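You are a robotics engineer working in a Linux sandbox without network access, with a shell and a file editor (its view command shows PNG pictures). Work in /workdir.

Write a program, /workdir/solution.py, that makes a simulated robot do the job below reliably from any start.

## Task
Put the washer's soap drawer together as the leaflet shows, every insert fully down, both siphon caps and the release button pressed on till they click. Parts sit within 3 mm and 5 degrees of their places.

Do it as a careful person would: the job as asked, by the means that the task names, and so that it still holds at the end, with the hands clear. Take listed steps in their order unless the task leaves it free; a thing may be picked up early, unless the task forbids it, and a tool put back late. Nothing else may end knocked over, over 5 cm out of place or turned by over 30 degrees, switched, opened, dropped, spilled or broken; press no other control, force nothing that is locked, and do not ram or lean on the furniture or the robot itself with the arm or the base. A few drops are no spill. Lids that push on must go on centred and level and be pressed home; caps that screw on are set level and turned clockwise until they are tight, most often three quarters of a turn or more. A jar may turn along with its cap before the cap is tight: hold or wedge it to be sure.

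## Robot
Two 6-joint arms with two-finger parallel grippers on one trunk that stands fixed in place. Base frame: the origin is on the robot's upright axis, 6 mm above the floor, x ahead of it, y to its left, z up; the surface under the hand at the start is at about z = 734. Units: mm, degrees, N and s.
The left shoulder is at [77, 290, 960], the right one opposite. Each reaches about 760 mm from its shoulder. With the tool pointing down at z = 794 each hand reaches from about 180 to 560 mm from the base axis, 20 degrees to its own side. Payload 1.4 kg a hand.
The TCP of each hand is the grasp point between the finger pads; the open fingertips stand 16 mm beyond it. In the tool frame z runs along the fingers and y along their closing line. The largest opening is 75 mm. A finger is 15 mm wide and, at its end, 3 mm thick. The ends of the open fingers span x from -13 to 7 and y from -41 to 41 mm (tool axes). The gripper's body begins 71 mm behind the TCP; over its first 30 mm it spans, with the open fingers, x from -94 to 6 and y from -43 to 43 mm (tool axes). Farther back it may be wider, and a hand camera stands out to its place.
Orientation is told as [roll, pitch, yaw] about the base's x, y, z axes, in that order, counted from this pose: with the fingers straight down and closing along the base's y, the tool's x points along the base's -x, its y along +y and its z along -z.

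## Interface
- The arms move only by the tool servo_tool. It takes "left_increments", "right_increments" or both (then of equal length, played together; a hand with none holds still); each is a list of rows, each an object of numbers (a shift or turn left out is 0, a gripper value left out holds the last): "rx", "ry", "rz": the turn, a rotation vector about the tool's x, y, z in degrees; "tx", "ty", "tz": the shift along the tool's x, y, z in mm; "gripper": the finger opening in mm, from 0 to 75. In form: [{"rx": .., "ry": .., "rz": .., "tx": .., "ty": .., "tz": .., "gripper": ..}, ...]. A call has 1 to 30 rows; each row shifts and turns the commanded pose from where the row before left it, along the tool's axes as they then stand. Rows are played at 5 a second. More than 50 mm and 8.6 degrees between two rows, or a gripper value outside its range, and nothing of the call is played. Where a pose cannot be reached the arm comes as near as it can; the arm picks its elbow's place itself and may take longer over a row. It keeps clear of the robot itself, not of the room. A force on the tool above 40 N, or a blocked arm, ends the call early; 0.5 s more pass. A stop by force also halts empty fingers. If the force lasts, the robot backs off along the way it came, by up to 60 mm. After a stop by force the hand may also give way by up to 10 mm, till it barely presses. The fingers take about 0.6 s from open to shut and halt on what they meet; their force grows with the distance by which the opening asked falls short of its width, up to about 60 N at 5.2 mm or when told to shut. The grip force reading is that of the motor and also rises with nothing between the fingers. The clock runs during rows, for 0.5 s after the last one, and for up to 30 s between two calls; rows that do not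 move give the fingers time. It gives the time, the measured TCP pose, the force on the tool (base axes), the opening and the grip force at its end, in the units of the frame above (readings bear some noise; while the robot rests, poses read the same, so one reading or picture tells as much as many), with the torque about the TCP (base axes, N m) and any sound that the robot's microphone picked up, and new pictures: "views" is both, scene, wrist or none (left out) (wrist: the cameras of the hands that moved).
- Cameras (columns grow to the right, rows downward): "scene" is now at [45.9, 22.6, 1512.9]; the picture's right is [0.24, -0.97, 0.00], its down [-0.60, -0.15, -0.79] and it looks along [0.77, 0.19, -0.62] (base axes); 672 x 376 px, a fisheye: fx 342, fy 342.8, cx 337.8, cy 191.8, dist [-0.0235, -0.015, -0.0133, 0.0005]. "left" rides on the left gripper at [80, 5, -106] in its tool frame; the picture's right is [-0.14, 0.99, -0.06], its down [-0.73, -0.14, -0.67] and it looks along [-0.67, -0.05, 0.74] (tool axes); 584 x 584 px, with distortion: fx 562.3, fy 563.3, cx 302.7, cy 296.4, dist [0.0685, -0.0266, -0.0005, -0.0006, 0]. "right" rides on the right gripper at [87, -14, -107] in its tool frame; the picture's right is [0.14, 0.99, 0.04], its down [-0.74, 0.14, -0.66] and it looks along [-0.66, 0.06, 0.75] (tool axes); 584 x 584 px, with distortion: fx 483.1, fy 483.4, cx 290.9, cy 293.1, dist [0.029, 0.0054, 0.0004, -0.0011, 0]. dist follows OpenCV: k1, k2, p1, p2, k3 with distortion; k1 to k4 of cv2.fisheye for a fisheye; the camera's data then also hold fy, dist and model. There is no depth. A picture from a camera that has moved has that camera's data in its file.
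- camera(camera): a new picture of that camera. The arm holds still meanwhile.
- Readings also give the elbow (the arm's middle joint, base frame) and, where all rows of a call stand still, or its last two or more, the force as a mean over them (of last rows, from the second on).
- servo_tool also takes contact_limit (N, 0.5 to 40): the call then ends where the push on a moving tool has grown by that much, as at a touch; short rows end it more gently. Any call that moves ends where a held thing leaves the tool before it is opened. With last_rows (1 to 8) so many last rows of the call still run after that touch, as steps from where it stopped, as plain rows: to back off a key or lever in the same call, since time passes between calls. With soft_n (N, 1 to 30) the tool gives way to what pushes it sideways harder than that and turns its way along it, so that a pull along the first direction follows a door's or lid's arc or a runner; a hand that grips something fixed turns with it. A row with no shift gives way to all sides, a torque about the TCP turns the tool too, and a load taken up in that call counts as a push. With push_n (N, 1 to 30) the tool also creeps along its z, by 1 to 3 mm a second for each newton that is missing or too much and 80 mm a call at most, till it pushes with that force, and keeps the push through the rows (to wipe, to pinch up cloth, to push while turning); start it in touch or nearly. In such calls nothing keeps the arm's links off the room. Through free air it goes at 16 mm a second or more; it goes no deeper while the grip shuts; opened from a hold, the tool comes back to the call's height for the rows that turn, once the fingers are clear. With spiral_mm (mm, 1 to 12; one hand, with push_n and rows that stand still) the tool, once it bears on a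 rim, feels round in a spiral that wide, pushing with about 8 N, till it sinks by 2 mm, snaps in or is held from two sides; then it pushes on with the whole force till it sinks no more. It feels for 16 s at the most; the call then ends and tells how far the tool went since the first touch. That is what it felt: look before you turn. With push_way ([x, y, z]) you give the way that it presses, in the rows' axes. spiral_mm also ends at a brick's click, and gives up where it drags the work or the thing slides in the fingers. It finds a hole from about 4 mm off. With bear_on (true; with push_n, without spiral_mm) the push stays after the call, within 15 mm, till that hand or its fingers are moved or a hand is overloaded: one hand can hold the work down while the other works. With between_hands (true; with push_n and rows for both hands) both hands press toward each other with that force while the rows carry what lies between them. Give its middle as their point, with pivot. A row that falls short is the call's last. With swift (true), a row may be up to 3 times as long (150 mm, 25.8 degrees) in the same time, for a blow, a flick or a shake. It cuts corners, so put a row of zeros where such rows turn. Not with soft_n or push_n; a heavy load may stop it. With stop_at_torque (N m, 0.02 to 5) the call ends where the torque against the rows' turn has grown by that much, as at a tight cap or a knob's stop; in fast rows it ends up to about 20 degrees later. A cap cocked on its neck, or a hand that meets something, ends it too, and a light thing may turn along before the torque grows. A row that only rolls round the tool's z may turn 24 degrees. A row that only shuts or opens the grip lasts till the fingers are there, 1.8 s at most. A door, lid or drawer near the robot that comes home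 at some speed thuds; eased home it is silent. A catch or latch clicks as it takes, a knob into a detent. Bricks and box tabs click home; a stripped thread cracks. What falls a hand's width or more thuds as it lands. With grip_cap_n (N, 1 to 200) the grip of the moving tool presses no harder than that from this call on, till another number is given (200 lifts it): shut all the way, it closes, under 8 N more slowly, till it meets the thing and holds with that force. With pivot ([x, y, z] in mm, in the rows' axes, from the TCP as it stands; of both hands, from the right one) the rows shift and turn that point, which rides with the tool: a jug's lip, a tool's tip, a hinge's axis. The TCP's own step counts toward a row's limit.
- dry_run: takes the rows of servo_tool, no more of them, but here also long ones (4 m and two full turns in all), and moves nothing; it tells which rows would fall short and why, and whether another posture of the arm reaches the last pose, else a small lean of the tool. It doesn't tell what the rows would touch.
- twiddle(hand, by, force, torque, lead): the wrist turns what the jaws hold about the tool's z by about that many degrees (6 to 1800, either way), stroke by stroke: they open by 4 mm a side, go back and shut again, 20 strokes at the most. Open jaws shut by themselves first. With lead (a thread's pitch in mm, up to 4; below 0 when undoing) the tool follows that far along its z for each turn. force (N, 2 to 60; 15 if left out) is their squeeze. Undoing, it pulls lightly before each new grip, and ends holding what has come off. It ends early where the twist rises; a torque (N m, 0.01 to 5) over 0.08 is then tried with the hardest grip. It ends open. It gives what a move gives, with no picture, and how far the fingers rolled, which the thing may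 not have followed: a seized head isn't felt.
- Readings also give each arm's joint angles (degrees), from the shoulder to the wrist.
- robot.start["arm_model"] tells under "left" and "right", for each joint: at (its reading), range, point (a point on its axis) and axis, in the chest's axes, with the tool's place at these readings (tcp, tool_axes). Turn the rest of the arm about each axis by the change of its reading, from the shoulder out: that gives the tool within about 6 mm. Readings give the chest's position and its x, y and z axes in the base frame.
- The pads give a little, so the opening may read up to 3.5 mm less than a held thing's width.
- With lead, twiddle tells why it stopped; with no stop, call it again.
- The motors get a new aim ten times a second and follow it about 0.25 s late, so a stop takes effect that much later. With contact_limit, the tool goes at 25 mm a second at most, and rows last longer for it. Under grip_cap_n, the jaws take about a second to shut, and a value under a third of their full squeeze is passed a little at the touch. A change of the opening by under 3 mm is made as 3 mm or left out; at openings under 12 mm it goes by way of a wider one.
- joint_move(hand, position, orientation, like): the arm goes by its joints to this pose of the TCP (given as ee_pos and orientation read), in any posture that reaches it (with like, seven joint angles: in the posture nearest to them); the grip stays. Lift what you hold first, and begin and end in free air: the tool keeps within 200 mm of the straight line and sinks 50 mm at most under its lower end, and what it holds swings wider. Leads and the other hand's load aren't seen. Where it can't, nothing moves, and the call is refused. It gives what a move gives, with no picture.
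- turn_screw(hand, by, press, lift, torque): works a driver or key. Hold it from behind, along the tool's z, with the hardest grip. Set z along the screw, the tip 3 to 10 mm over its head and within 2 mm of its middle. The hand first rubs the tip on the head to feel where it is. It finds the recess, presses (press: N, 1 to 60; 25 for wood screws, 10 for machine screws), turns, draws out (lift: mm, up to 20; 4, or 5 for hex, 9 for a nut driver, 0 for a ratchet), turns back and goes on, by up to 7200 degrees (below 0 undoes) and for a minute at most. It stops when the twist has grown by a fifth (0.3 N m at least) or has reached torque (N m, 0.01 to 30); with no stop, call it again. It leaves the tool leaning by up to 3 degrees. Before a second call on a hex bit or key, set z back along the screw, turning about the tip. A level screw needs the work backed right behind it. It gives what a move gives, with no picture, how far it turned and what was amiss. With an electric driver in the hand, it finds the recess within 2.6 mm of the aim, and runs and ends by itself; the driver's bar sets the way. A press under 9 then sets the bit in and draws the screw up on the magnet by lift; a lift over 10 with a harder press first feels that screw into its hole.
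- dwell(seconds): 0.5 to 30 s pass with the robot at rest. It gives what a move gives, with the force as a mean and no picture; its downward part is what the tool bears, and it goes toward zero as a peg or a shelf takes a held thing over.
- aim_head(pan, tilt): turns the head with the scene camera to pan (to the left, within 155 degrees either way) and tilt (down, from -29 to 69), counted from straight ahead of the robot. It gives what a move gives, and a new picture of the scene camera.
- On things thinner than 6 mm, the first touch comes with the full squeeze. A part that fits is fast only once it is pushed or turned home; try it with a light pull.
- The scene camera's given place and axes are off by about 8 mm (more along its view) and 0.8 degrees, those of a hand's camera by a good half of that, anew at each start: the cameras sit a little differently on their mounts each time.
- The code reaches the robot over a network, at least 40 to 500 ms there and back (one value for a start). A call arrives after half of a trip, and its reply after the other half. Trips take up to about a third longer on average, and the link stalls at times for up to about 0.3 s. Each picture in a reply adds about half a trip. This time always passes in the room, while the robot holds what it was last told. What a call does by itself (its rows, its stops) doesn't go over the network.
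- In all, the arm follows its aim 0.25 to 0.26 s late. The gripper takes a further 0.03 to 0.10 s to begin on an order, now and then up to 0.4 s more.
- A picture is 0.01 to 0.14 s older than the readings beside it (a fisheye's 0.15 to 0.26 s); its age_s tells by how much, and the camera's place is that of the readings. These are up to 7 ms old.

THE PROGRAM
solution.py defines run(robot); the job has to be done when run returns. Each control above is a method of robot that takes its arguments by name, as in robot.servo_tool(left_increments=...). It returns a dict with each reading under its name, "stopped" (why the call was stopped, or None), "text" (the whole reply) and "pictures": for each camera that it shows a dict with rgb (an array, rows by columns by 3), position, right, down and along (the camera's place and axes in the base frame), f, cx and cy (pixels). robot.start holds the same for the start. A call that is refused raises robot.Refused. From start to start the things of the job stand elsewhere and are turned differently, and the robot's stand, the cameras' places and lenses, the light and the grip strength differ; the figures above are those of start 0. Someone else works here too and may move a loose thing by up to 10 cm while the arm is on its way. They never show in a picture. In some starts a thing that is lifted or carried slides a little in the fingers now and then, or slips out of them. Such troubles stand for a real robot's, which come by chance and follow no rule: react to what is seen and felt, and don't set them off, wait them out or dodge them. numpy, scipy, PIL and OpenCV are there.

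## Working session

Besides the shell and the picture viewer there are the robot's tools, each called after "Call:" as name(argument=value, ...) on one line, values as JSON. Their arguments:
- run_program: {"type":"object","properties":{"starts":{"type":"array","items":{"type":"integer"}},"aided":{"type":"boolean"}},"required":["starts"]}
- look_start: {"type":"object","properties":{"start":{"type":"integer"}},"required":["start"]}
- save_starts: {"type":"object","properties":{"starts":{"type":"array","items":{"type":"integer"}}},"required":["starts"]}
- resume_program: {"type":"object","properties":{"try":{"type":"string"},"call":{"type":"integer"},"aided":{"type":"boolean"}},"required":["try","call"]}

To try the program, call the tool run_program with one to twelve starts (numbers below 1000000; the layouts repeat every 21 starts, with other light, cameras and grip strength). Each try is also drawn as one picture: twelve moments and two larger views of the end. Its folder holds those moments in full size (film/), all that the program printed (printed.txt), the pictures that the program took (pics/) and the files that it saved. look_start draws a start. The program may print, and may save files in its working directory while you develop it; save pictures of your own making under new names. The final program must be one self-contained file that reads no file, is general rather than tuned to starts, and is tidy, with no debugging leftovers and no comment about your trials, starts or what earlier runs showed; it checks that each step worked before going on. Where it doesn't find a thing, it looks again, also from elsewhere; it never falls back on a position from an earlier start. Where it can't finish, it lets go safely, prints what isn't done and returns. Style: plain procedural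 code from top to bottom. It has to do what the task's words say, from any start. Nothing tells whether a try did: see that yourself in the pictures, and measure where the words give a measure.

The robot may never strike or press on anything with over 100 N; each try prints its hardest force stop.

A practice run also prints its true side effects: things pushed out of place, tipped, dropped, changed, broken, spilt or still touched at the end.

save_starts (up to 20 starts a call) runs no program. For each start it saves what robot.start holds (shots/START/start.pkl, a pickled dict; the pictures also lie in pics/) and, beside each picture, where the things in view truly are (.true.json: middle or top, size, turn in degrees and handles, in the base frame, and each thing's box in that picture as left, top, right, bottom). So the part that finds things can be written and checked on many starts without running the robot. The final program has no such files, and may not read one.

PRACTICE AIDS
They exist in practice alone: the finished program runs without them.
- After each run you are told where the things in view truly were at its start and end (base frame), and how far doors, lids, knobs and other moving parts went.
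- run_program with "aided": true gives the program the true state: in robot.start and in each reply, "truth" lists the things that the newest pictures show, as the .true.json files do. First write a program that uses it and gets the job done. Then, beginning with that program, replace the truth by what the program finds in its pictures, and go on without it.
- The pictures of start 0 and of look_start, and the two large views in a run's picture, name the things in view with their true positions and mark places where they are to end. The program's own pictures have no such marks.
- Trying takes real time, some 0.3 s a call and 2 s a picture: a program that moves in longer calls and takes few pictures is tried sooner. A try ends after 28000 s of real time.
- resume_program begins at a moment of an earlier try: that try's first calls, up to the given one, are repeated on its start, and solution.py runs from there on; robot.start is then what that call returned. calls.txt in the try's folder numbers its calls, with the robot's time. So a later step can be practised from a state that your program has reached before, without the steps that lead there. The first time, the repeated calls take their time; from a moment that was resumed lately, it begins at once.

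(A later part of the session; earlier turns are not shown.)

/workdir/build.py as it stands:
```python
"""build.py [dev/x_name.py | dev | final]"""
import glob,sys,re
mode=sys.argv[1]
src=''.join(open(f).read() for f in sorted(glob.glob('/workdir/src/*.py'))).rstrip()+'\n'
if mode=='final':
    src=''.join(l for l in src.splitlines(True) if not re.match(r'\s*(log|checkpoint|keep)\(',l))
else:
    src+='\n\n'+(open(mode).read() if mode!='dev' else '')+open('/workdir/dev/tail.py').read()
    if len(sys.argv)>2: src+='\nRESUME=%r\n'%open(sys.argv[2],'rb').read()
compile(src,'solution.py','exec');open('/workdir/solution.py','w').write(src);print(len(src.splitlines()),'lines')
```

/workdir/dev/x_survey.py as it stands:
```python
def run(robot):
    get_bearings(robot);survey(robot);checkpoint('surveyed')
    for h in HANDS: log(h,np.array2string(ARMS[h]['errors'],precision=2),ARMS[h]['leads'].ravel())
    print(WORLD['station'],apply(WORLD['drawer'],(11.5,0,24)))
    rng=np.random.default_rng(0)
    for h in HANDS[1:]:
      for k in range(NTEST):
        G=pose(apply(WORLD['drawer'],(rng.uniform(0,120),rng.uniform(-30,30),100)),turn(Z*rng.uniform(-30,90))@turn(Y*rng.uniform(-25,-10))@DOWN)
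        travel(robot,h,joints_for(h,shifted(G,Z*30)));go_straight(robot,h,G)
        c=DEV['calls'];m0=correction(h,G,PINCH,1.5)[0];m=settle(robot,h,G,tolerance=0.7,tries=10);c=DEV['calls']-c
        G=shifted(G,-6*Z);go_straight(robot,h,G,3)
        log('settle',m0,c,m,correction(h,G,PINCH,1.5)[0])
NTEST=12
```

```bash
cd /workdir; cat runs/010_start*/log.txt; ls -la --time-style=full-iso runs/010_start*/log.txt solution.py; ls runs/010_start4/pics | tr '\n' ' '; tail -3 runs/010_start4/calls.txt
```

```text
5/2 tour left (-30, 0) 0.65 1802 [-6.7  0.6  4.1 -0.  -2.   1.4]
7/3 tour left (-60, 20) 0.71 1683 [-2.  -0.1 -2.6 -0.  -0.1 -0.2]
9/4 tour left (-210, 30) 0.69 2102 [ 0.2  1.8 -1.4  0.4  0.1 -0.3]
11/5 tour left (-250, 50) 0.58 1330 [-0.7  0.7  0.3  0.2  0.2 -0.2]
13/6 tour left (-260, 30) 0.57 569 [ 0.1 -2.2 -1.  -0.1  0.  -0. ]
16/7 tour right (10, 0) 0.68 1714 [ -3.4 -15.4  -3.6   1.    3.1  -5.7]
18/8 tour right (0, 30) 0.67 1913 [-1.5  2.7 -1.4 -0.2  0.1  0.2]
20/9 tour right (0, 100) 0.66 1379 [-1.1  1.1  0.1 -0.1 -0.   0.2]
22/10 tour right (50, 10) 0.66 1213 [-1.4  1.4  1.4  0.2 -0.   0.1]
24/11 tour right (260, 100) 0.72 417 [-0.1 -0.7 -0.1 -0.2 -0.1  0.1]
26/12 tour right (270, -60) 0.66 830 [-2.6 -1.5  0.3  0.1  0.2  0. ]
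28/13 tour right (220, 0) 0.64 2244 [ 1.6 -2.4 -1.5 -0.2 -0.2 -0.2]
29/13 checkpoint surveyed
29/13 left [ 1.42  0.45  0.43  1.01 -1.74 -1.44  0.    0.01  0.01  0.17 -0.32  0.    6.52  0.9  -0.36  0.53 -0.07  0.01  0.98 -0.27  0.27  0.27 -0.5   0.06] [-0.2 -1.3 -1.1 -0.5 -0.7 -0.8  0.2  1.2  0.5  0.6  0.8  0.8]
29/13 right [ 1.49 -0.15  0.45 -2.23 -1.17  4.75  0.    0.04  0.01  0.01  0.14 -0.   -3.15 -8.12  4.14 -0.29 -0.27  0.22 -0.45  0.13 -0.17 -0.35 -0.73  0.06] [-0.3 -1.3 -1.  -0.6 -0.8 -0.7  0.2  1.2  0.7  0.7  0.8  0.8]
34/13 settle [ 1.1 -0.5 -0.8  0.1 -0.1 -0.1] 2 [ 0.2 -0.1 -1.4  0.4  0.2 -0.1] [ 0.4 -0.6 -2.4 -0.1  0.3 -0.1]
5/2 tour left (-30, 0) 0.7 1646 [-12.5  19.7  -9.8   2.6   2.8  -1.6]
7/3 tour left (-60, 20) 0.69 1574 [-0.1 -1.1 -2.3  0.6  0.4 -0. ]
9/4 tour left (-210, 30) 0.62 1475 [-4.6  0.9 -3.8  0.3  0.3 -0.3]
11/5 tour left (-250, 50) 0.68 775 [-0.3 -0.3  0.4  0.2 -0.1 -0.3]
13/6 tour left (-260, 30) 0.57 596 [ 1.9 -0.5  0.1  0.  -0.3 -0.2]
16/7 tour right (10, 0) 0.68 1578 [-6.9 25.  12.9  1.4 -3.3  3.3]
18/8 tour right (0, 30) 0.69 1844 [ 0.  -4.7 -4.8 -0.1 -0.4 -0.1]
20/9 tour right (0, 100) 0.63 1210 [-0.1  1.3 -0.6 -0.  -0.1  0.3]
22/10 tour right (50, 10) 0.62 1179 [-1.3  2.2  1.3  0.1 -0.1  0.4]
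24/11 tour right (260, 100) 0.78 251 [-5.8 -3.1 -0.2 -0.4  0.2 -0. ]
26/12 tour right (270, -60) 0.66 452 [-3.7  2.7  0.4  0.2  0.2  0.2]
28/13 tour right (220, 0) 0.65 1989 [-1.2 -3.7 -2.9 -0.3  0.3 -0.1]
29/13 checkpoint surveyed
29/13 left [-1.8  -0.7   0.06 -3.27 -1.33  0.84  0.    0.04  0.01 -0.03 -0.25  0.01  2.4  -4.63  1.3  -0.67 -0.23  0.09 -1.68  3.17  0.44  0.31 -0.53 -0.07] [-0.3 -1.4 -1.  -0.3 -0.7 -0.5  0.1  1.1  0.8  0.5  0.7  0.7]
29/13 right [-2.78  0.3  -0.03  3.68  1.32 -3.22  0.    0.03  0.02  0.67 -0.29 -0.02 -1.3   1.71  9.36  0.1  -0.27 -0.04  2.07 -2.81 -0.55 -0.28 -0.83 -0.11] [-0.3 -1.3 -1.2 -0.4 -0.6 -0.7  0.2  1.1  0.6  0.6  0.7  0.8]
32/13 settle [ 0.4  0.1  0.2 -0.1 -0.   0.2] 0 [ 0.4  0.1  0.2 -0.1 -0.   0.2] [ 1.  -0.4 -0.4  0.  -0.3 -0.2]
35/13 settle [ 0.5 -0.2 -0.5 -0.2 -0.   0. ] 0 [ 0.5 -0.2 -0.5 -0.2 -0.   0. ] [-0.7 -0.5 -1.5  0.   0.  -0. ]
40/13 settle [-0.9  1.6 -0.4 -0.  -0.1  0. ] 2 [-0.2 -0.4 -1.1  0.   0.1 -0.3] [-0.7  0.  -0.6 -0.  -0.1 -0.1]
49/13 settle [ 0.4  1.5  1.4  0.1 -0.2  0.2] 6 [-0.3  0.5  0.4 -0.4 -0.2  0.1] [-0.   1.3  0.2  0.2 -0.2  0.1]
59/13 settle [-1.4  1.9 -0.7 -0.  -0.1  0.3] 7 [-0.  -0.2 -0.7 -0.8 -0.4  0.1] [ 0.2  0.9 -0.3  0.1 -0.2  0.1]
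64/13 settle [ 0.   1.   0.2 -0.   0.1 -0.2] 2 [-0.2 -0.1 -0.8 -0.4  0.1  0.1] [ 0.6  1.4 -0.5  0.1 -0.1  0.1]
67/13 settle [ 0.7 -0.1  0.5 -0.  -0.1 -0.2] 0 [ 0.7 -0.1  0.5 -0.  -0.1 -0.2] [ 0.4  0.  -0.1  0.1 -0.3 -0.1]
70/13 settle [-0.4  0.5 -0.2  0.3 -0.1  0.1] 0 [-0.4  0.5 -0.2  0.3 -0.1  0.1] [-0.1 -0.2 -0.4  0.1 -0.1 -0.1]
75/13 settle [ 0.7  0.4  0.5  0.1 -0.2  0.1] 2 [ 0.1  0.6 -0.3 -0.2 -0.2  0.1] [ 0.6  1.3  2.6  0.3 -0.3  0.2]
78/13 settle [ 0.1 -0.1  1.1  0.1  0.  -0. ] 0 [ 0.1 -0.1  1.1  0.1  0.  -0. ] [ 1.1  0.2  0.9  0.1  0.  -0. ]
81/13 settle [ 0.3 -0.6  1.3 -0.1 -0.1 -0.1] 0 [ 0.3 -0.6  1.3 -0.1 -0.1 -0.1] [-0.4  0.5  1.6  0.1 -0.3  0.1]
86/13 settle [-0.2  2.3  0.8 -0.1 -0.   0.3] 2 [-0.3  0.1 -0.5 -0.7 -0.   0.2] [ 0.8  1.2  2.   0.  -0.   0.2]
-rw-r--r-- 1 agent agent  1388 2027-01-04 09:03:13.626147170 +0000 runs/010_start1/log.txt
-rw-r--r-- 1 agent agent  2607 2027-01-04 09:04:13.318842396 +0000 runs/010_start4/log.txt
-rw-r--r-- 1 agent agent 61909 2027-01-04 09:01:09.460266215 +0000 solution.py
000_left.json 000_left.png 000_right.json 000_right.png 000_scene.json 000_scene.png 003_scene.json 003_scene.png 006_left.json 006_left.png 009_left.json 009_left.png 011_left.json 011_left.png 014_left.json 014_left.png 016_left.json 016_left.png 020_right.json 020_right.png 023_right.json 023_right.png 025_right.json 025_right.png 028_right.json 028_right.png 030_right.json 030_right.png 033_right.json 033_right.png 036_right.json 036_right.png 84 204.5 s servo_tool
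85 205.7 s servo_tool
86 207.8 s servo_tool
```

```bash
cd /workdir && sed -i 's/^NTEST=12/NTEST=0/' dev/x_survey.py && python build.py dev/x_survey.py && printf 'runs\nshots\npics\nstart0\n' > .gitignore && git add -A >/dev/null 2>&1; git -c user.name=a -c user.email=a@b commit -qm survey 2>&1 | tail -1
```

```text
1171 lines
bash: line 111: git: command not found
```

Call:
run_program(starts=[105,107,108,110,111,113,115,116,120,122,124,125], aided=true)

```text
start 105: the program ran to its end; ended at 100 s after 29 calls; force stops 0; side effects: none; picture: runs/011_start105/film.png
truly, at the start (base frame, mm): grey divider middle [515.0, 223.0, 776.0], turned -86.0 degrees; green liquid gate middle [420.0, 195.0, 776.0], turned -105.0 degrees; yellow strainer middle [394.0, -291.0, 776.0], turned 13.0 degrees; blue grille middle [547.0, -324.0, 757.0], turned 18.0 degrees; front panel middle [520.0, 337.0, 778.0], turned 139.0 degrees; blue siphon cap middle [489.0, 191.0, 753.0], turned 123.0 degrees; blue siphon cap middle [555.0, -238.0, 753.0], turned -161.0 degrees; orange release button middle [466.0, -212.0, 752.0], turned -131.0 degrees
truly, at the end (base frame, mm): grey divider middle [515.0, 223.0, 776.0], turned -86.0 degrees; green liquid gate middle [420.0, 195.0, 776.0], turned -105.0 degrees; yellow strainer middle [394.0, -291.0, 776.0], turned 13.0 degrees; blue grille middle [547.0, -324.0, 757.0], turned 18.0 degrees; front panel middle [520.0, 337.0, 778.0], turned 139.0 degrees; blue siphon cap middle [489.0, 191.0, 753.0], turned 123.0 degrees; orange release button middle [466.0, -212.0, 752.0], turned -131.0 degrees
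[447.6  -7.7 745.7 -86.9] [448.2 -19.1 769.7]
calls 29 pics 13 sim 100 real 279 wait 127

start 107: the program ran to its end; ended at 96 s after 29 calls; force stops 0; side effects: none; picture: runs/011_start107/film.png
truly, at the start (base frame, mm): grey divider middle [557.0, 159.0, 792.0], turned 80.0 degrees; green liquid gate middle [447.0, 152.0, 792.0], turned 93.0 degrees; yellow strainer middle [428.0, -378.0, 792.0], turned 99.0 degrees; blue grille middle [633.0, -352.0, 772.0], turned 12.0 degrees; front panel middle [507.0, 271.0, 794.0], turned -65.0 degrees; blue siphon cap middle [566.0, 236.0, 769.0], turned 128.0 degrees; blue siphon cap middle [514.0, 104.0, 769.0], turned -147.0 degrees; orange release button middle [400.0, -313.0, 756.0], turned -117.0 degrees; soap drawer middle [485.0, -57.0, 785.0], turned -87.0 degrees; drawer work board middle [525.0, -43.0, 762.0], turned -87.0 degrees
truly, at the end (base frame, mm): grey divider middle [557.0, 159.0, 792.0], turned 80.0 degrees; green liquid gate middle [447.0, 152.0, 792.0], turned 93.0 degrees; yellow strainer middle [428.0, -378.0, 792.0], turned 99.0 degrees; blue grille middle [633.0, -352.0, 772.0], turned 12.0 degrees; front panel middle [507.0, 271.0, 794.0], turned -65.0 degrees; blue siphon cap middle [566.0, 236.0, 769.0], turned 128.0 degrees; blue siphon cap middle [514.0, 104.0, 769.0], turned -147.0 degrees; orange release button middle [400.0, -313.0, 756.0], turned -117.0 degrees
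[485.8 -42.5 760.6 -86.2] [486.5 -53.9 784.6]
calls 29 pics 13 sim 96 real 277 wait 48

start 108: the program ran to its end; ended at 101 s after 29 calls; force stops 0; side effects: none; picture: runs/011_start108/film.png
truly, at the start (base frame, mm): grey divider middle [416.0, 261.0, 774.0], turned 77.0 degrees; green liquid gate middle [516.0, 222.0, 774.0], turned 92.0 degrees; yellow strainer middle [468.0, -283.0, 774.0], turned -69.0 degrees; blue grille middle [554.0, -236.0, 754.0], turned -178.0 degrees; front panel middle [540.0, 337.0, 776.0], turned 43.0 degrees; blue siphon cap middle [554.0, -9.0, 751.0], turned 21.0 degrees; blue siphon cap middle [620.0, -171.0, 751.0], turned -135.0 degrees; orange release button middle [398.0, -234.0, 750.0], turned 169.0 degrees; soap drawer middle [454.0, 10.0, 767.0], turned -87.0 degrees; drawer work board middle [493.0, 24.0, 744.0], turned -87.0 degrees
truly, at the end (base frame, mm): grey divider middle [416.0, 261.0, 774.0], turned 77.0 degrees; green liquid gate middle [516.0, 222.0, 774.0], turned 92.0 degrees; yellow strainer middle [468.0, -283.0, 774.0], turned -69.0 degrees; blue grille middle [554.0, -236.0, 754.0], turned -178.0 degrees; front panel middle [540.0, 337.0, 776.0], turned 43.0 degrees; orange release button middle [398.0, -234.0, 750.0], turned 169.0 degrees
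[448.6  30.2 742.2 -85.1] [449.6  18.7 766.2]
calls 29 pics 13 sim 101 real 273 wait 50

start 110: the program did not end by itself; ended at 86 s after 27 calls; force stops 0; side effects: none; picture: runs/011_start110/film.png
truly, at the start (base frame, mm): grey divider middle [460.0, 130.0, 792.0], turned 84.0 degrees; green liquid gate middle [557.0, 160.0, 792.0], turned 95.0 degrees; yellow strainer middle [411.0, -398.0, 786.0], turned 18.0 degrees; blue grille middle [649.0, -397.0, 773.0], turned -136.0 degrees; front panel middle [555.0, 223.0, 794.0], turned -126.0 degrees; blue siphon cap middle [561.0, 116.0, 769.0], turned 145.0 degrees; blue siphon cap middle [670.0, -306.0, 769.0], turned -100.0 degrees; orange release button middle [517.0, -276.0, 768.0], turned -5.0 degrees
truly, at the end (base frame, mm): grey divider middle [460.0, 130.0, 792.0], turned 84.0 degrees; green liquid gate middle [557.0, 160.0, 792.0], turned 95.0 degrees; yellow strainer middle [411.0, -398.0, 786.0], turned 18.0 degrees; blue grille middle [649.0, -397.0, 773.0], turned -136.0 degrees; front panel middle [555.0, 223.0, 794.0], turned -126.0 degrees; blue siphon cap middle [561.0, 116.0, 769.0], turned 145.0 degrees; blue siphon cap middle [670.0, -306.0, 769.0], turned -100.0 degrees; orange release button middle [517.0, -276.0, 768.0], turned -5.0 degrees; soap drawer middle [496.0, -77.0, 785.0], turned -85.0 degrees; drawer work board middle [535.0, -62.0, 762.0], turned -85.0 degrees

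start 111: the program did not end by itself; ended at 43 s after 13 calls; force stops 0; side effects: none; picture: runs/011_start111/film.png
truly, at the start (base frame, mm): grey divider middle [448.0, 190.0, 774.0], turned 100.0 degrees; green liquid gate middle [547.0, 151.0, 774.0], turned 73.0 degrees; yellow strainer middle [489.0, -285.0, 774.0], turned 40.0 degrees; blue grille middle [583.0, -380.0, 755.0], turned -27.0 degrees; front panel middle [602.0, 282.0, 776.0], turned -19.0 degrees; blue siphon cap middle [414.0, 111.0, 751.0], turned -88.0 degrees; orange release button middle [446.0, -436.0, 738.0], turned 44.0 degrees; soap drawer middle [477.0, -59.0, 767.0], turned -89.0 degrees; drawer work board middle [517.0, -47.0, 744.0], turned -89.0 degrees
truly, at the end (base frame, mm): grey divider middle [448.0, 190.0, 774.0], turned 100.0 degrees; green liquid gate middle [547.0, 151.0, 774.0], turned 73.0 degrees; yellow strainer middle [489.0, -285.0, 774.0], turned 40.0 degrees; blue grille middle [583.0, -380.0, 755.0], turned -27.0 degrees; front panel middle [602.0, 282.0, 776.0], turned -19.0 degrees; blue siphon cap middle [414.0, 111.0, 751.0], turned -88.0 degrees; orange release button middle [446.0, -436.0, 738.0], turned 44.0 degrees; soap drawer middle [477.0, -59.0, 767.0], turned -89.0 degrees; drawer work board middle [517.0, -47.0, 744.0], turned -89.0 degrees; soap drawer leaflet middle [779.0, -156.0, 864.0], turned -94.0 degrees

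start 113: the program did not end by itself; ended at 89 s after 28 calls; force stops 0; side effects: none; picture: runs/011_start113/film.png
truly, at the start (base frame, mm): green liquid gate middle [620.0, 56.0, 775.0], turned 75.0 degrees; yellow strainer middle [416.0, -393.0, 775.0], turned 28.0 degrees; blue grille middle [603.0, -509.0, 755.0], turned -6.0 degrees; front panel middle [594.0, 153.0, 777.0], turned 61.0 degrees; blue siphon cap middle [725.0, -189.0, 740.0], turned 24.0 degrees; blue siphon cap middle [527.0, -531.0, 752.0], turned -179.0 degrees; orange release button middle [415.0, -452.0, 751.0], turned 21.0 degrees; soap drawer middle [515.0, -190.0, 768.0], turned -96.0 degrees; drawer work board middle [556.0, -183.0, 745.0], turned -96.0 degrees
truly, at the end (base frame, mm): grey divider middle [500.0, 60.0, 775.0], turned -84.0 degrees; green liquid gate middle [620.0, 56.0, 775.0], turned 75.0 degrees; yellow strainer middle [416.0, -393.0, 775.0], turned 28.0 degrees; blue grille middle [603.0, -509.0, 755.0], turned -6.0 degrees; front panel middle [594.0, 153.0, 777.0], turned 61.0 degrees; blue siphon cap middle [725.0, -189.0, 740.0], turned 24.0 degrees; blue siphon cap middle [527.0, -531.0, 752.0], turned -179.0 degrees; orange release button middle [415.0, -452.0, 751.0], turned 21.0 degrees; soap drawer middle [515.0, -190.0, 768.0], turned -96.0 degrees; drawer work board middle [556.0, -183.0, 745.0], turned -96.0 degrees

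start 115: the program ran to its end; ended at 96 s after 29 calls; force stops 0; side effects: none; picture: runs/011_start115/film.png
truly, at the start (base frame, mm): grey divider middle [553.0, 168.0, 782.0], turned -106.0 degrees; green liquid gate middle [465.0, 141.0, 782.0], turned -87.0 degrees; yellow strainer middle [327.0, -240.0, 777.0], turned 128.0 degrees; blue grille middle [535.0, -418.0, 763.0], turned -31.0 degrees; front panel middle [425.0, 230.0, 784.0], turned 109.0 degrees; blue siphon cap middle [604.0, 181.0, 759.0], turned -155.0 degrees; blue siphon cap middle [463.0, -371.0, 759.0], turned 160.0 degrees; orange release button middle [324.0, -174.0, 746.0], turned 76.0 degrees; soap drawer middle [453.0, -73.0, 775.0], turned -96.0 degrees; drawer work board middle [494.0, -66.0, 752.0], turned -96.0 degrees
truly, at the end (base frame, mm): grey divider middle [553.0, 168.0, 782.0], turned -106.0 degrees; green liquid gate middle [465.0, 141.0, 782.0], turned -87.0 degrees; yellow strainer middle [327.0, -240.0, 777.0], turned 128.0 degrees; blue grille middle [535.0, -418.0, 763.0], turned -31.0 degrees; front panel middle [425.0, 230.0, 784.0], turned 109.0 degrees; blue siphon cap middle [604.0, 181.0, 759.0], turned -155.0 degrees; blue siphon cap middle [463.0, -371.0, 759.0], turned 160.0 degrees; orange release button middle [324.0, -174.0, 746.0], turned 76.0 degrees
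[446.  -59.4 752.1 -95.5] [444.9 -70.9 776.1]
calls 29 pics 13 sim 96 real 272 wait 49

start 116: the program did not end by itself; ended at 42 s after 13 calls; force stops 0; side effects: none; picture: runs/011_start116/film.png
truly, at the start (base frame, mm): grey divider middle [437.0, 199.0, 791.0], turned 74.0 degrees; green liquid gate middle [537.0, 235.0, 791.0], turned 93.0 degrees; yellow strainer middle [404.0, -360.0, 786.0], turned 78.0 degrees; blue grille middle [537.0, -275.0, 772.0], turned -122.0 degrees; front panel middle [466.0, 303.0, 793.0], turned 110.0 degrees; blue siphon cap middle [509.0, 271.0, 768.0], turned -166.0 degrees; blue siphon cap middle [625.0, -316.0, 768.0], turned 165.0 degrees; orange release button middle [394.0, -253.0, 755.0], turned -94.0 degrees; soap drawer middle [471.0, -1.0, 784.0], turned -87.0 degrees; drawer work board middle [510.0, 13.0, 761.0], turned -87.0 degrees
truly, at the end (base frame, mm): grey divider middle [437.0, 199.0, 791.0], turned 74.0 degrees; green liquid gate middle [537.0, 235.0, 791.0], turned 93.0 degrees; yellow strainer middle [404.0, -360.0, 786.0], turned 78.0 degrees; blue grille middle [537.0, -275.0, 772.0], turned -122.0 degrees; front panel middle [466.0, 303.0, 793.0], turned 110.0 degrees; blue siphon cap middle [509.0, 271.0, 768.0], turned -166.0 degrees; blue siphon cap middle [625.0, -316.0, 768.0], turned 165.0 degrees; orange release button middle [394.0, -253.0, 755.0], turned -94.0 degrees; soap drawer middle [471.0, -1.0, 784.0], turned -87.0 degrees; drawer work board middle [510.0, 13.0, 761.0], turned -87.0 degrees; soap drawer leaflet middle [791.0, -57.0, 881.0], turned -93.0 degrees

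start 120: the program ran to its end; ended at 99 s after 29 calls; force stops 0; side effects: none; picture: runs/011_start120/film.png
truly, at the start (base frame, mm): grey divider middle [475.0, 225.0, 782.0], turned 76.0 degrees; green liquid gate middle [601.0, 181.0, 782.0], turned 77.0 degrees; yellow strainer middle [436.0, -226.0, 782.0], turned 50.0 degrees; blue grille middle [682.0, -334.0, 760.0], turned 1.0 degrees; front panel middle [556.0, 324.0, 784.0], turned 88.0 degrees; blue siphon cap middle [684.0, -280.0, 746.0], turned -3.0 degrees; orange release button middle [504.0, -384.0, 746.0], turned -30.0 degrees; soap drawer middle [511.0, -28.0, 775.0], turned -90.0 degrees; drawer work board middle [551.0, -16.0, 752.0], turned -90.0 degrees
truly, at the end (base frame, mm): grey divider middle [475.0, 225.0, 782.0], turned 76.0 degrees; green liquid gate middle [601.0, 181.0, 782.0], turned 77.0 degrees; yellow strainer middle [436.0, -226.0, 782.0], turned 50.0 degrees; blue grille middle [682.0, -334.0, 760.0], turned 1.0 degrees; front panel middle [556.0, 324.0, 784.0], turned 88.0 degrees; blue siphon cap middle [684.0, -280.0, 746.0], turned -3.0 degrees; orange release button middle [504.0, -384.0, 746.0], turned -30.0 degrees
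[511.3  -2.  748.3 -88.3] [511.6 -13.5 772.3]
calls 29 pics 13 sim 99 real 283 wait 52

start 122: the program ran to its end; ended at 84 s after 29 calls; force stops 0; side effects: none; picture: runs/011_start122/film.png
truly, at the start (base frame, mm): grey divider middle [444.0, 116.0, 778.0], turned 93.0 degrees; green liquid gate middle [565.0, 148.0, 778.0], turned 95.0 degrees; yellow strainer middle [515.0, -278.0, 778.0], turned -132.0 degrees; blue grille middle [604.0, -393.0, 758.0], turned 167.0 degrees; front panel middle [445.0, 175.0, 780.0], turned -64.0 degrees; blue siphon cap middle [569.0, 108.0, 755.0], turned 84.0 degrees; blue siphon cap middle [516.0, 98.0, 755.0], turned 101.0 degrees; orange release button middle [502.0, -445.0, 742.0], turned 19.0 degrees
truly, at the end (base frame, mm): grey divider middle [444.0, 116.0, 778.0], turned 93.0 degrees; green liquid gate middle [565.0, 148.0, 778.0], turned 95.0 degrees; yellow strainer middle [515.0, -278.0, 778.0], turned -132.0 degrees; blue grille middle [604.0, -393.0, 758.0], turned 167.0 degrees; front panel middle [445.0, 175.0, 780.0], turned -64.0 degrees; blue siphon cap middle [569.0, 108.0, 755.0], turned 84.0 degrees; blue siphon cap middle [516.0, 98.0, 755.0], turned 101.0 degrees; orange release button middle [502.0, -445.0, 742.0], turned 19.0 degrees
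[502.  -72.9 743.5 -83.8] [503.2 -84.4 767.5]
calls 29 pics 13 sim 84 real 270 wait 47

start 124: the program ran to its end; ended at 96 s after 29 calls; force stops 0; side effects: none; picture: runs/011_start124/film.png
truly, at the start (base frame, mm): grey divider middle [408.0, 287.0, 790.0], turned 100.0 degrees; green liquid gate middle [515.0, 284.0, 790.0], turned 97.0 degrees; yellow strainer middle [492.0, -153.0, 790.0], turned -175.0 degrees; blue grille middle [562.0, -240.0, 771.0], turned 167.0 degrees; front panel middle [455.0, 319.0, 792.0], turned -100.0 degrees; blue siphon cap middle [592.0, -69.0, 767.0], turned 80.0 degrees; blue siphon cap middle [554.0, -95.0, 767.0], turned 96.0 degrees; orange release button middle [452.0, -297.0, 766.0], turned -43.0 degrees; soap drawer middle [476.0, 46.0, 783.0], turned -83.0 degrees; drawer work board middle [514.0, 62.0, 760.0], turned -83.0 degrees
truly, at the end (base frame, mm): grey divider middle [408.0, 287.0, 790.0], turned 100.0 degrees; green liquid gate middle [515.0, 284.0, 790.0], turned 97.0 degrees; yellow strainer middle [492.0, -153.0, 790.0], turned -175.0 degrees; blue grille middle [562.0, -240.0, 771.0], turned 167.0 degrees; front panel middle [455.0, 319.0, 792.0], turned -100.0 degrees; blue siphon cap middle [592.0, -69.0, 767.0], turned 80.0 degrees; blue siphon cap middle [554.0, -95.0, 767.0], turned 96.0 degrees
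[469.1  63.4 757.7 -82.1] [470.7  52.  781.7]
calls 29 pics 13 sim 96 real 273 wait 50

start 125: the program did not end by itself; ended at 52 s after 16 calls; force stops 0; side effects: none; picture: runs/011_start125/film.png
truly, at the start (base frame, mm): grey divider middle [468.0, 116.0, 790.0], turned 101.0 degrees; green liquid gate middle [560.0, 136.0, 790.0], turned 92.0 degrees; yellow strainer middle [382.0, -417.0, 783.0], turned 126.0 degrees; blue grille middle [549.0, -414.0, 770.0], turned 105.0 degrees; front panel middle [563.0, 199.0, 792.0], turned -81.0 degrees; blue siphon cap middle [691.0, 96.0, 754.0], turned -148.0 degrees; blue siphon cap middle [615.0, -258.0, 767.0], turned 131.0 degrees; orange release button middle [395.0, -220.0, 754.0], turned 180.0 degrees; soap drawer middle [488.0, -98.0, 783.0], turned -88.0 degrees; drawer work board middle [527.0, -85.0, 760.0], turned -88.0 degrees
truly, at the end (base frame, mm): grey divider middle [468.0, 116.0, 790.0], turned 101.0 degrees; green liquid gate middle [560.0, 136.0, 790.0], turned 92.0 degrees; yellow strainer middle [382.0, -417.0, 783.0], turned 126.0 degrees; blue grille middle [549.0, -414.0, 770.0], turned 105.0 degrees; front panel middle [563.0, 199.0, 792.0], turned -81.0 degrees; blue siphon cap middle [691.0, 96.0, 754.0], turned -148.0 degrees; blue siphon cap middle [615.0, -258.0, 767.0], turned 131.0 degrees; orange release button middle [395.0, -220.0, 754.0], turned 180.0 degrees; soap drawer middle [488.0, -98.0, 783.0], turned -88.0 degrees; drawer work board middle [527.0, -85.0, 760.0], turned -88.0 degrees
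```

```bash
cd /workdir && ls -la . src dev && wc -l src/*.py dev/*.py && cat build.py
```

```text
.:
total 112
drwxr-xr-x  8 agent agent  4096 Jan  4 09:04 .
drwxr-xr-x 22 root  root   4096 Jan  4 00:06 ..
-rw-r--r--  1 agent agent    23 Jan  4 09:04 .gitignore
-rw-r--r--  1 agent agent   578 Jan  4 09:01 build.py
drwxr-xr-x  2 agent agent  4096 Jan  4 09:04 dev
drwxr-xr-x  2 agent agent  4096 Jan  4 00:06 pics
drwxr-xr-x 23 agent agent  4096 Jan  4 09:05 runs
drwxr-xr-x 26 agent agent  4096 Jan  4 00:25 shots
-rw-r--r--  1 agent agent 61908 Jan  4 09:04 solution.py
drwxr-xr-x  2 agent agent  4096 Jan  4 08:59 src
drwxr-xr-x  3 agent agent  4096 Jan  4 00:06 start0
-rw-r--r--  1 agent agent   511 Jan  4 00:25 survey.py

dev:
total 92
drwxr-xr-x 2 agent agent 4096 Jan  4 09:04 .
drwxr-xr-x 8 agent agent 4096 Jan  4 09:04 ..
-rw-r--r-- 1 agent agent 1629 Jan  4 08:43 bundle.py
-rw-r--r-- 1 agent agent 2552 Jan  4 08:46 dp3.pkl
-rw-r--r-- 1 agent agent 1270 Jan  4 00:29 k0.py
-rw-r--r-- 1 agent agent  827 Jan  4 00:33 k1.py
-rw-r--r-- 1 agent agent 1122 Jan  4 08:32 k2.py
-rw-r--r-- 1 agent agent  525 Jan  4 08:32 k3.py
-rw-r--r-- 1 agent agent  741 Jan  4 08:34 k4.py
-rw-r--r-- 1 agent agent  714 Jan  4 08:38 k5.py
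-rw-r--r-- 1 agent agent 1641 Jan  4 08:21 lib.py
-rw-r--r-- 1 agent agent 1718 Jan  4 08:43 m1.py
-rw-r--r-- 1 agent agent  869 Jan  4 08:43 m2.py
-rw-r--r-- 1 agent agent 1783 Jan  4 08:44 m3.py
-rw-r--r-- 1 agent agent 2280 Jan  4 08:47 m4.py
-rw-r--r-- 1 agent agent 1899 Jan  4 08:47 m5.py
-rw-r--r-- 1 agent agent 2187 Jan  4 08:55 p1.py
-rw-r--r-- 1 agent agent 2644 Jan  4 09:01 tail.py
-rw-r--r-- 1 agent agent 1438 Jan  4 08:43 v.py
-rw-r--r-- 1 agent agent 3561 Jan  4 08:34 x_fric.py
-rw-r--r-- 1 agent agent 3695 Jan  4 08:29 x_grip.py
-rw-r--r-- 1 agent agent 3834 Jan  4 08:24 x_photo.py
-rw-r--r-- 1 agent agent  780 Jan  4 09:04 x_survey.py

src:
total 76
drwxr-xr-x 2 agent agent  4096 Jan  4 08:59 .
drwxr-xr-x 8 agent agent  4096 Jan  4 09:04 ..
-rw-r--r-- 1 agent agent  4009 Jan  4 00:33 a_kin.py
-rw-r--r-- 1 agent agent 13601 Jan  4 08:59 b_vision.py
-rw-r--r-- 1 agent agent  5366 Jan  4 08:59 c_things.py
-rw-r--r-- 1 agent agent 11606 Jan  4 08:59 d_plan.py
-rw-r--r-- 1 agent agent 10437 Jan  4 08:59 e_arm.py
-rw-r--r-- 1 agent agent 13465 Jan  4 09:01 f_look.py
  109 src/a_kin.py
  256 src/b_vision.py
   83 src/c_things.py
  209 src/d_plan.py
  210 src/e_arm.py
  243 src/f_look.py
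   25 dev/bundle.py
   23 dev/k0.py
   17 dev/k1.py
   27 dev/k2.py
   12 dev/k3.py
   14 dev/k4.py
   14 dev/k5.py
   26 dev/lib.py
   27 dev/m1.py
   11 dev/m2.py
   22 dev/m3.py
   34 dev/m4.py
   32 dev/m5.py
   34 dev/p1.py
   48 dev/tail.py
   20 dev/v.py
   61 dev/x_fric.py
   64 dev/x_grip.py
   57 dev/x_photo.py
   13 dev/x_survey.py
 1691 total
"""build.py [dev/x_name.py | dev | final]"""
import glob,sys,re
mode=sys.argv[1]
src=''.join(open(f).read() for f in sorted(glob.glob('/workdir/src/*.py'))).rstrip()+'\n'
if mode=='final':
    src=''.join(l for l in src.splitlines(True) if not re.match(r'\s*(log|checkpoint|keep)\(',l))
else:
    src+='\n\n'+(open(mode).read() if mode!='dev' else '')+open('/workdir/dev/tail.py').read()
    if len(sys.argv)>2: src+='\nRESUME=%r\n'%open(sys.argv[2],'rb').read()
compile(src,'solution.py','exec');open('/workdir/solution.py','w').write(src);print(len(src.splitlines()),'lines')
```

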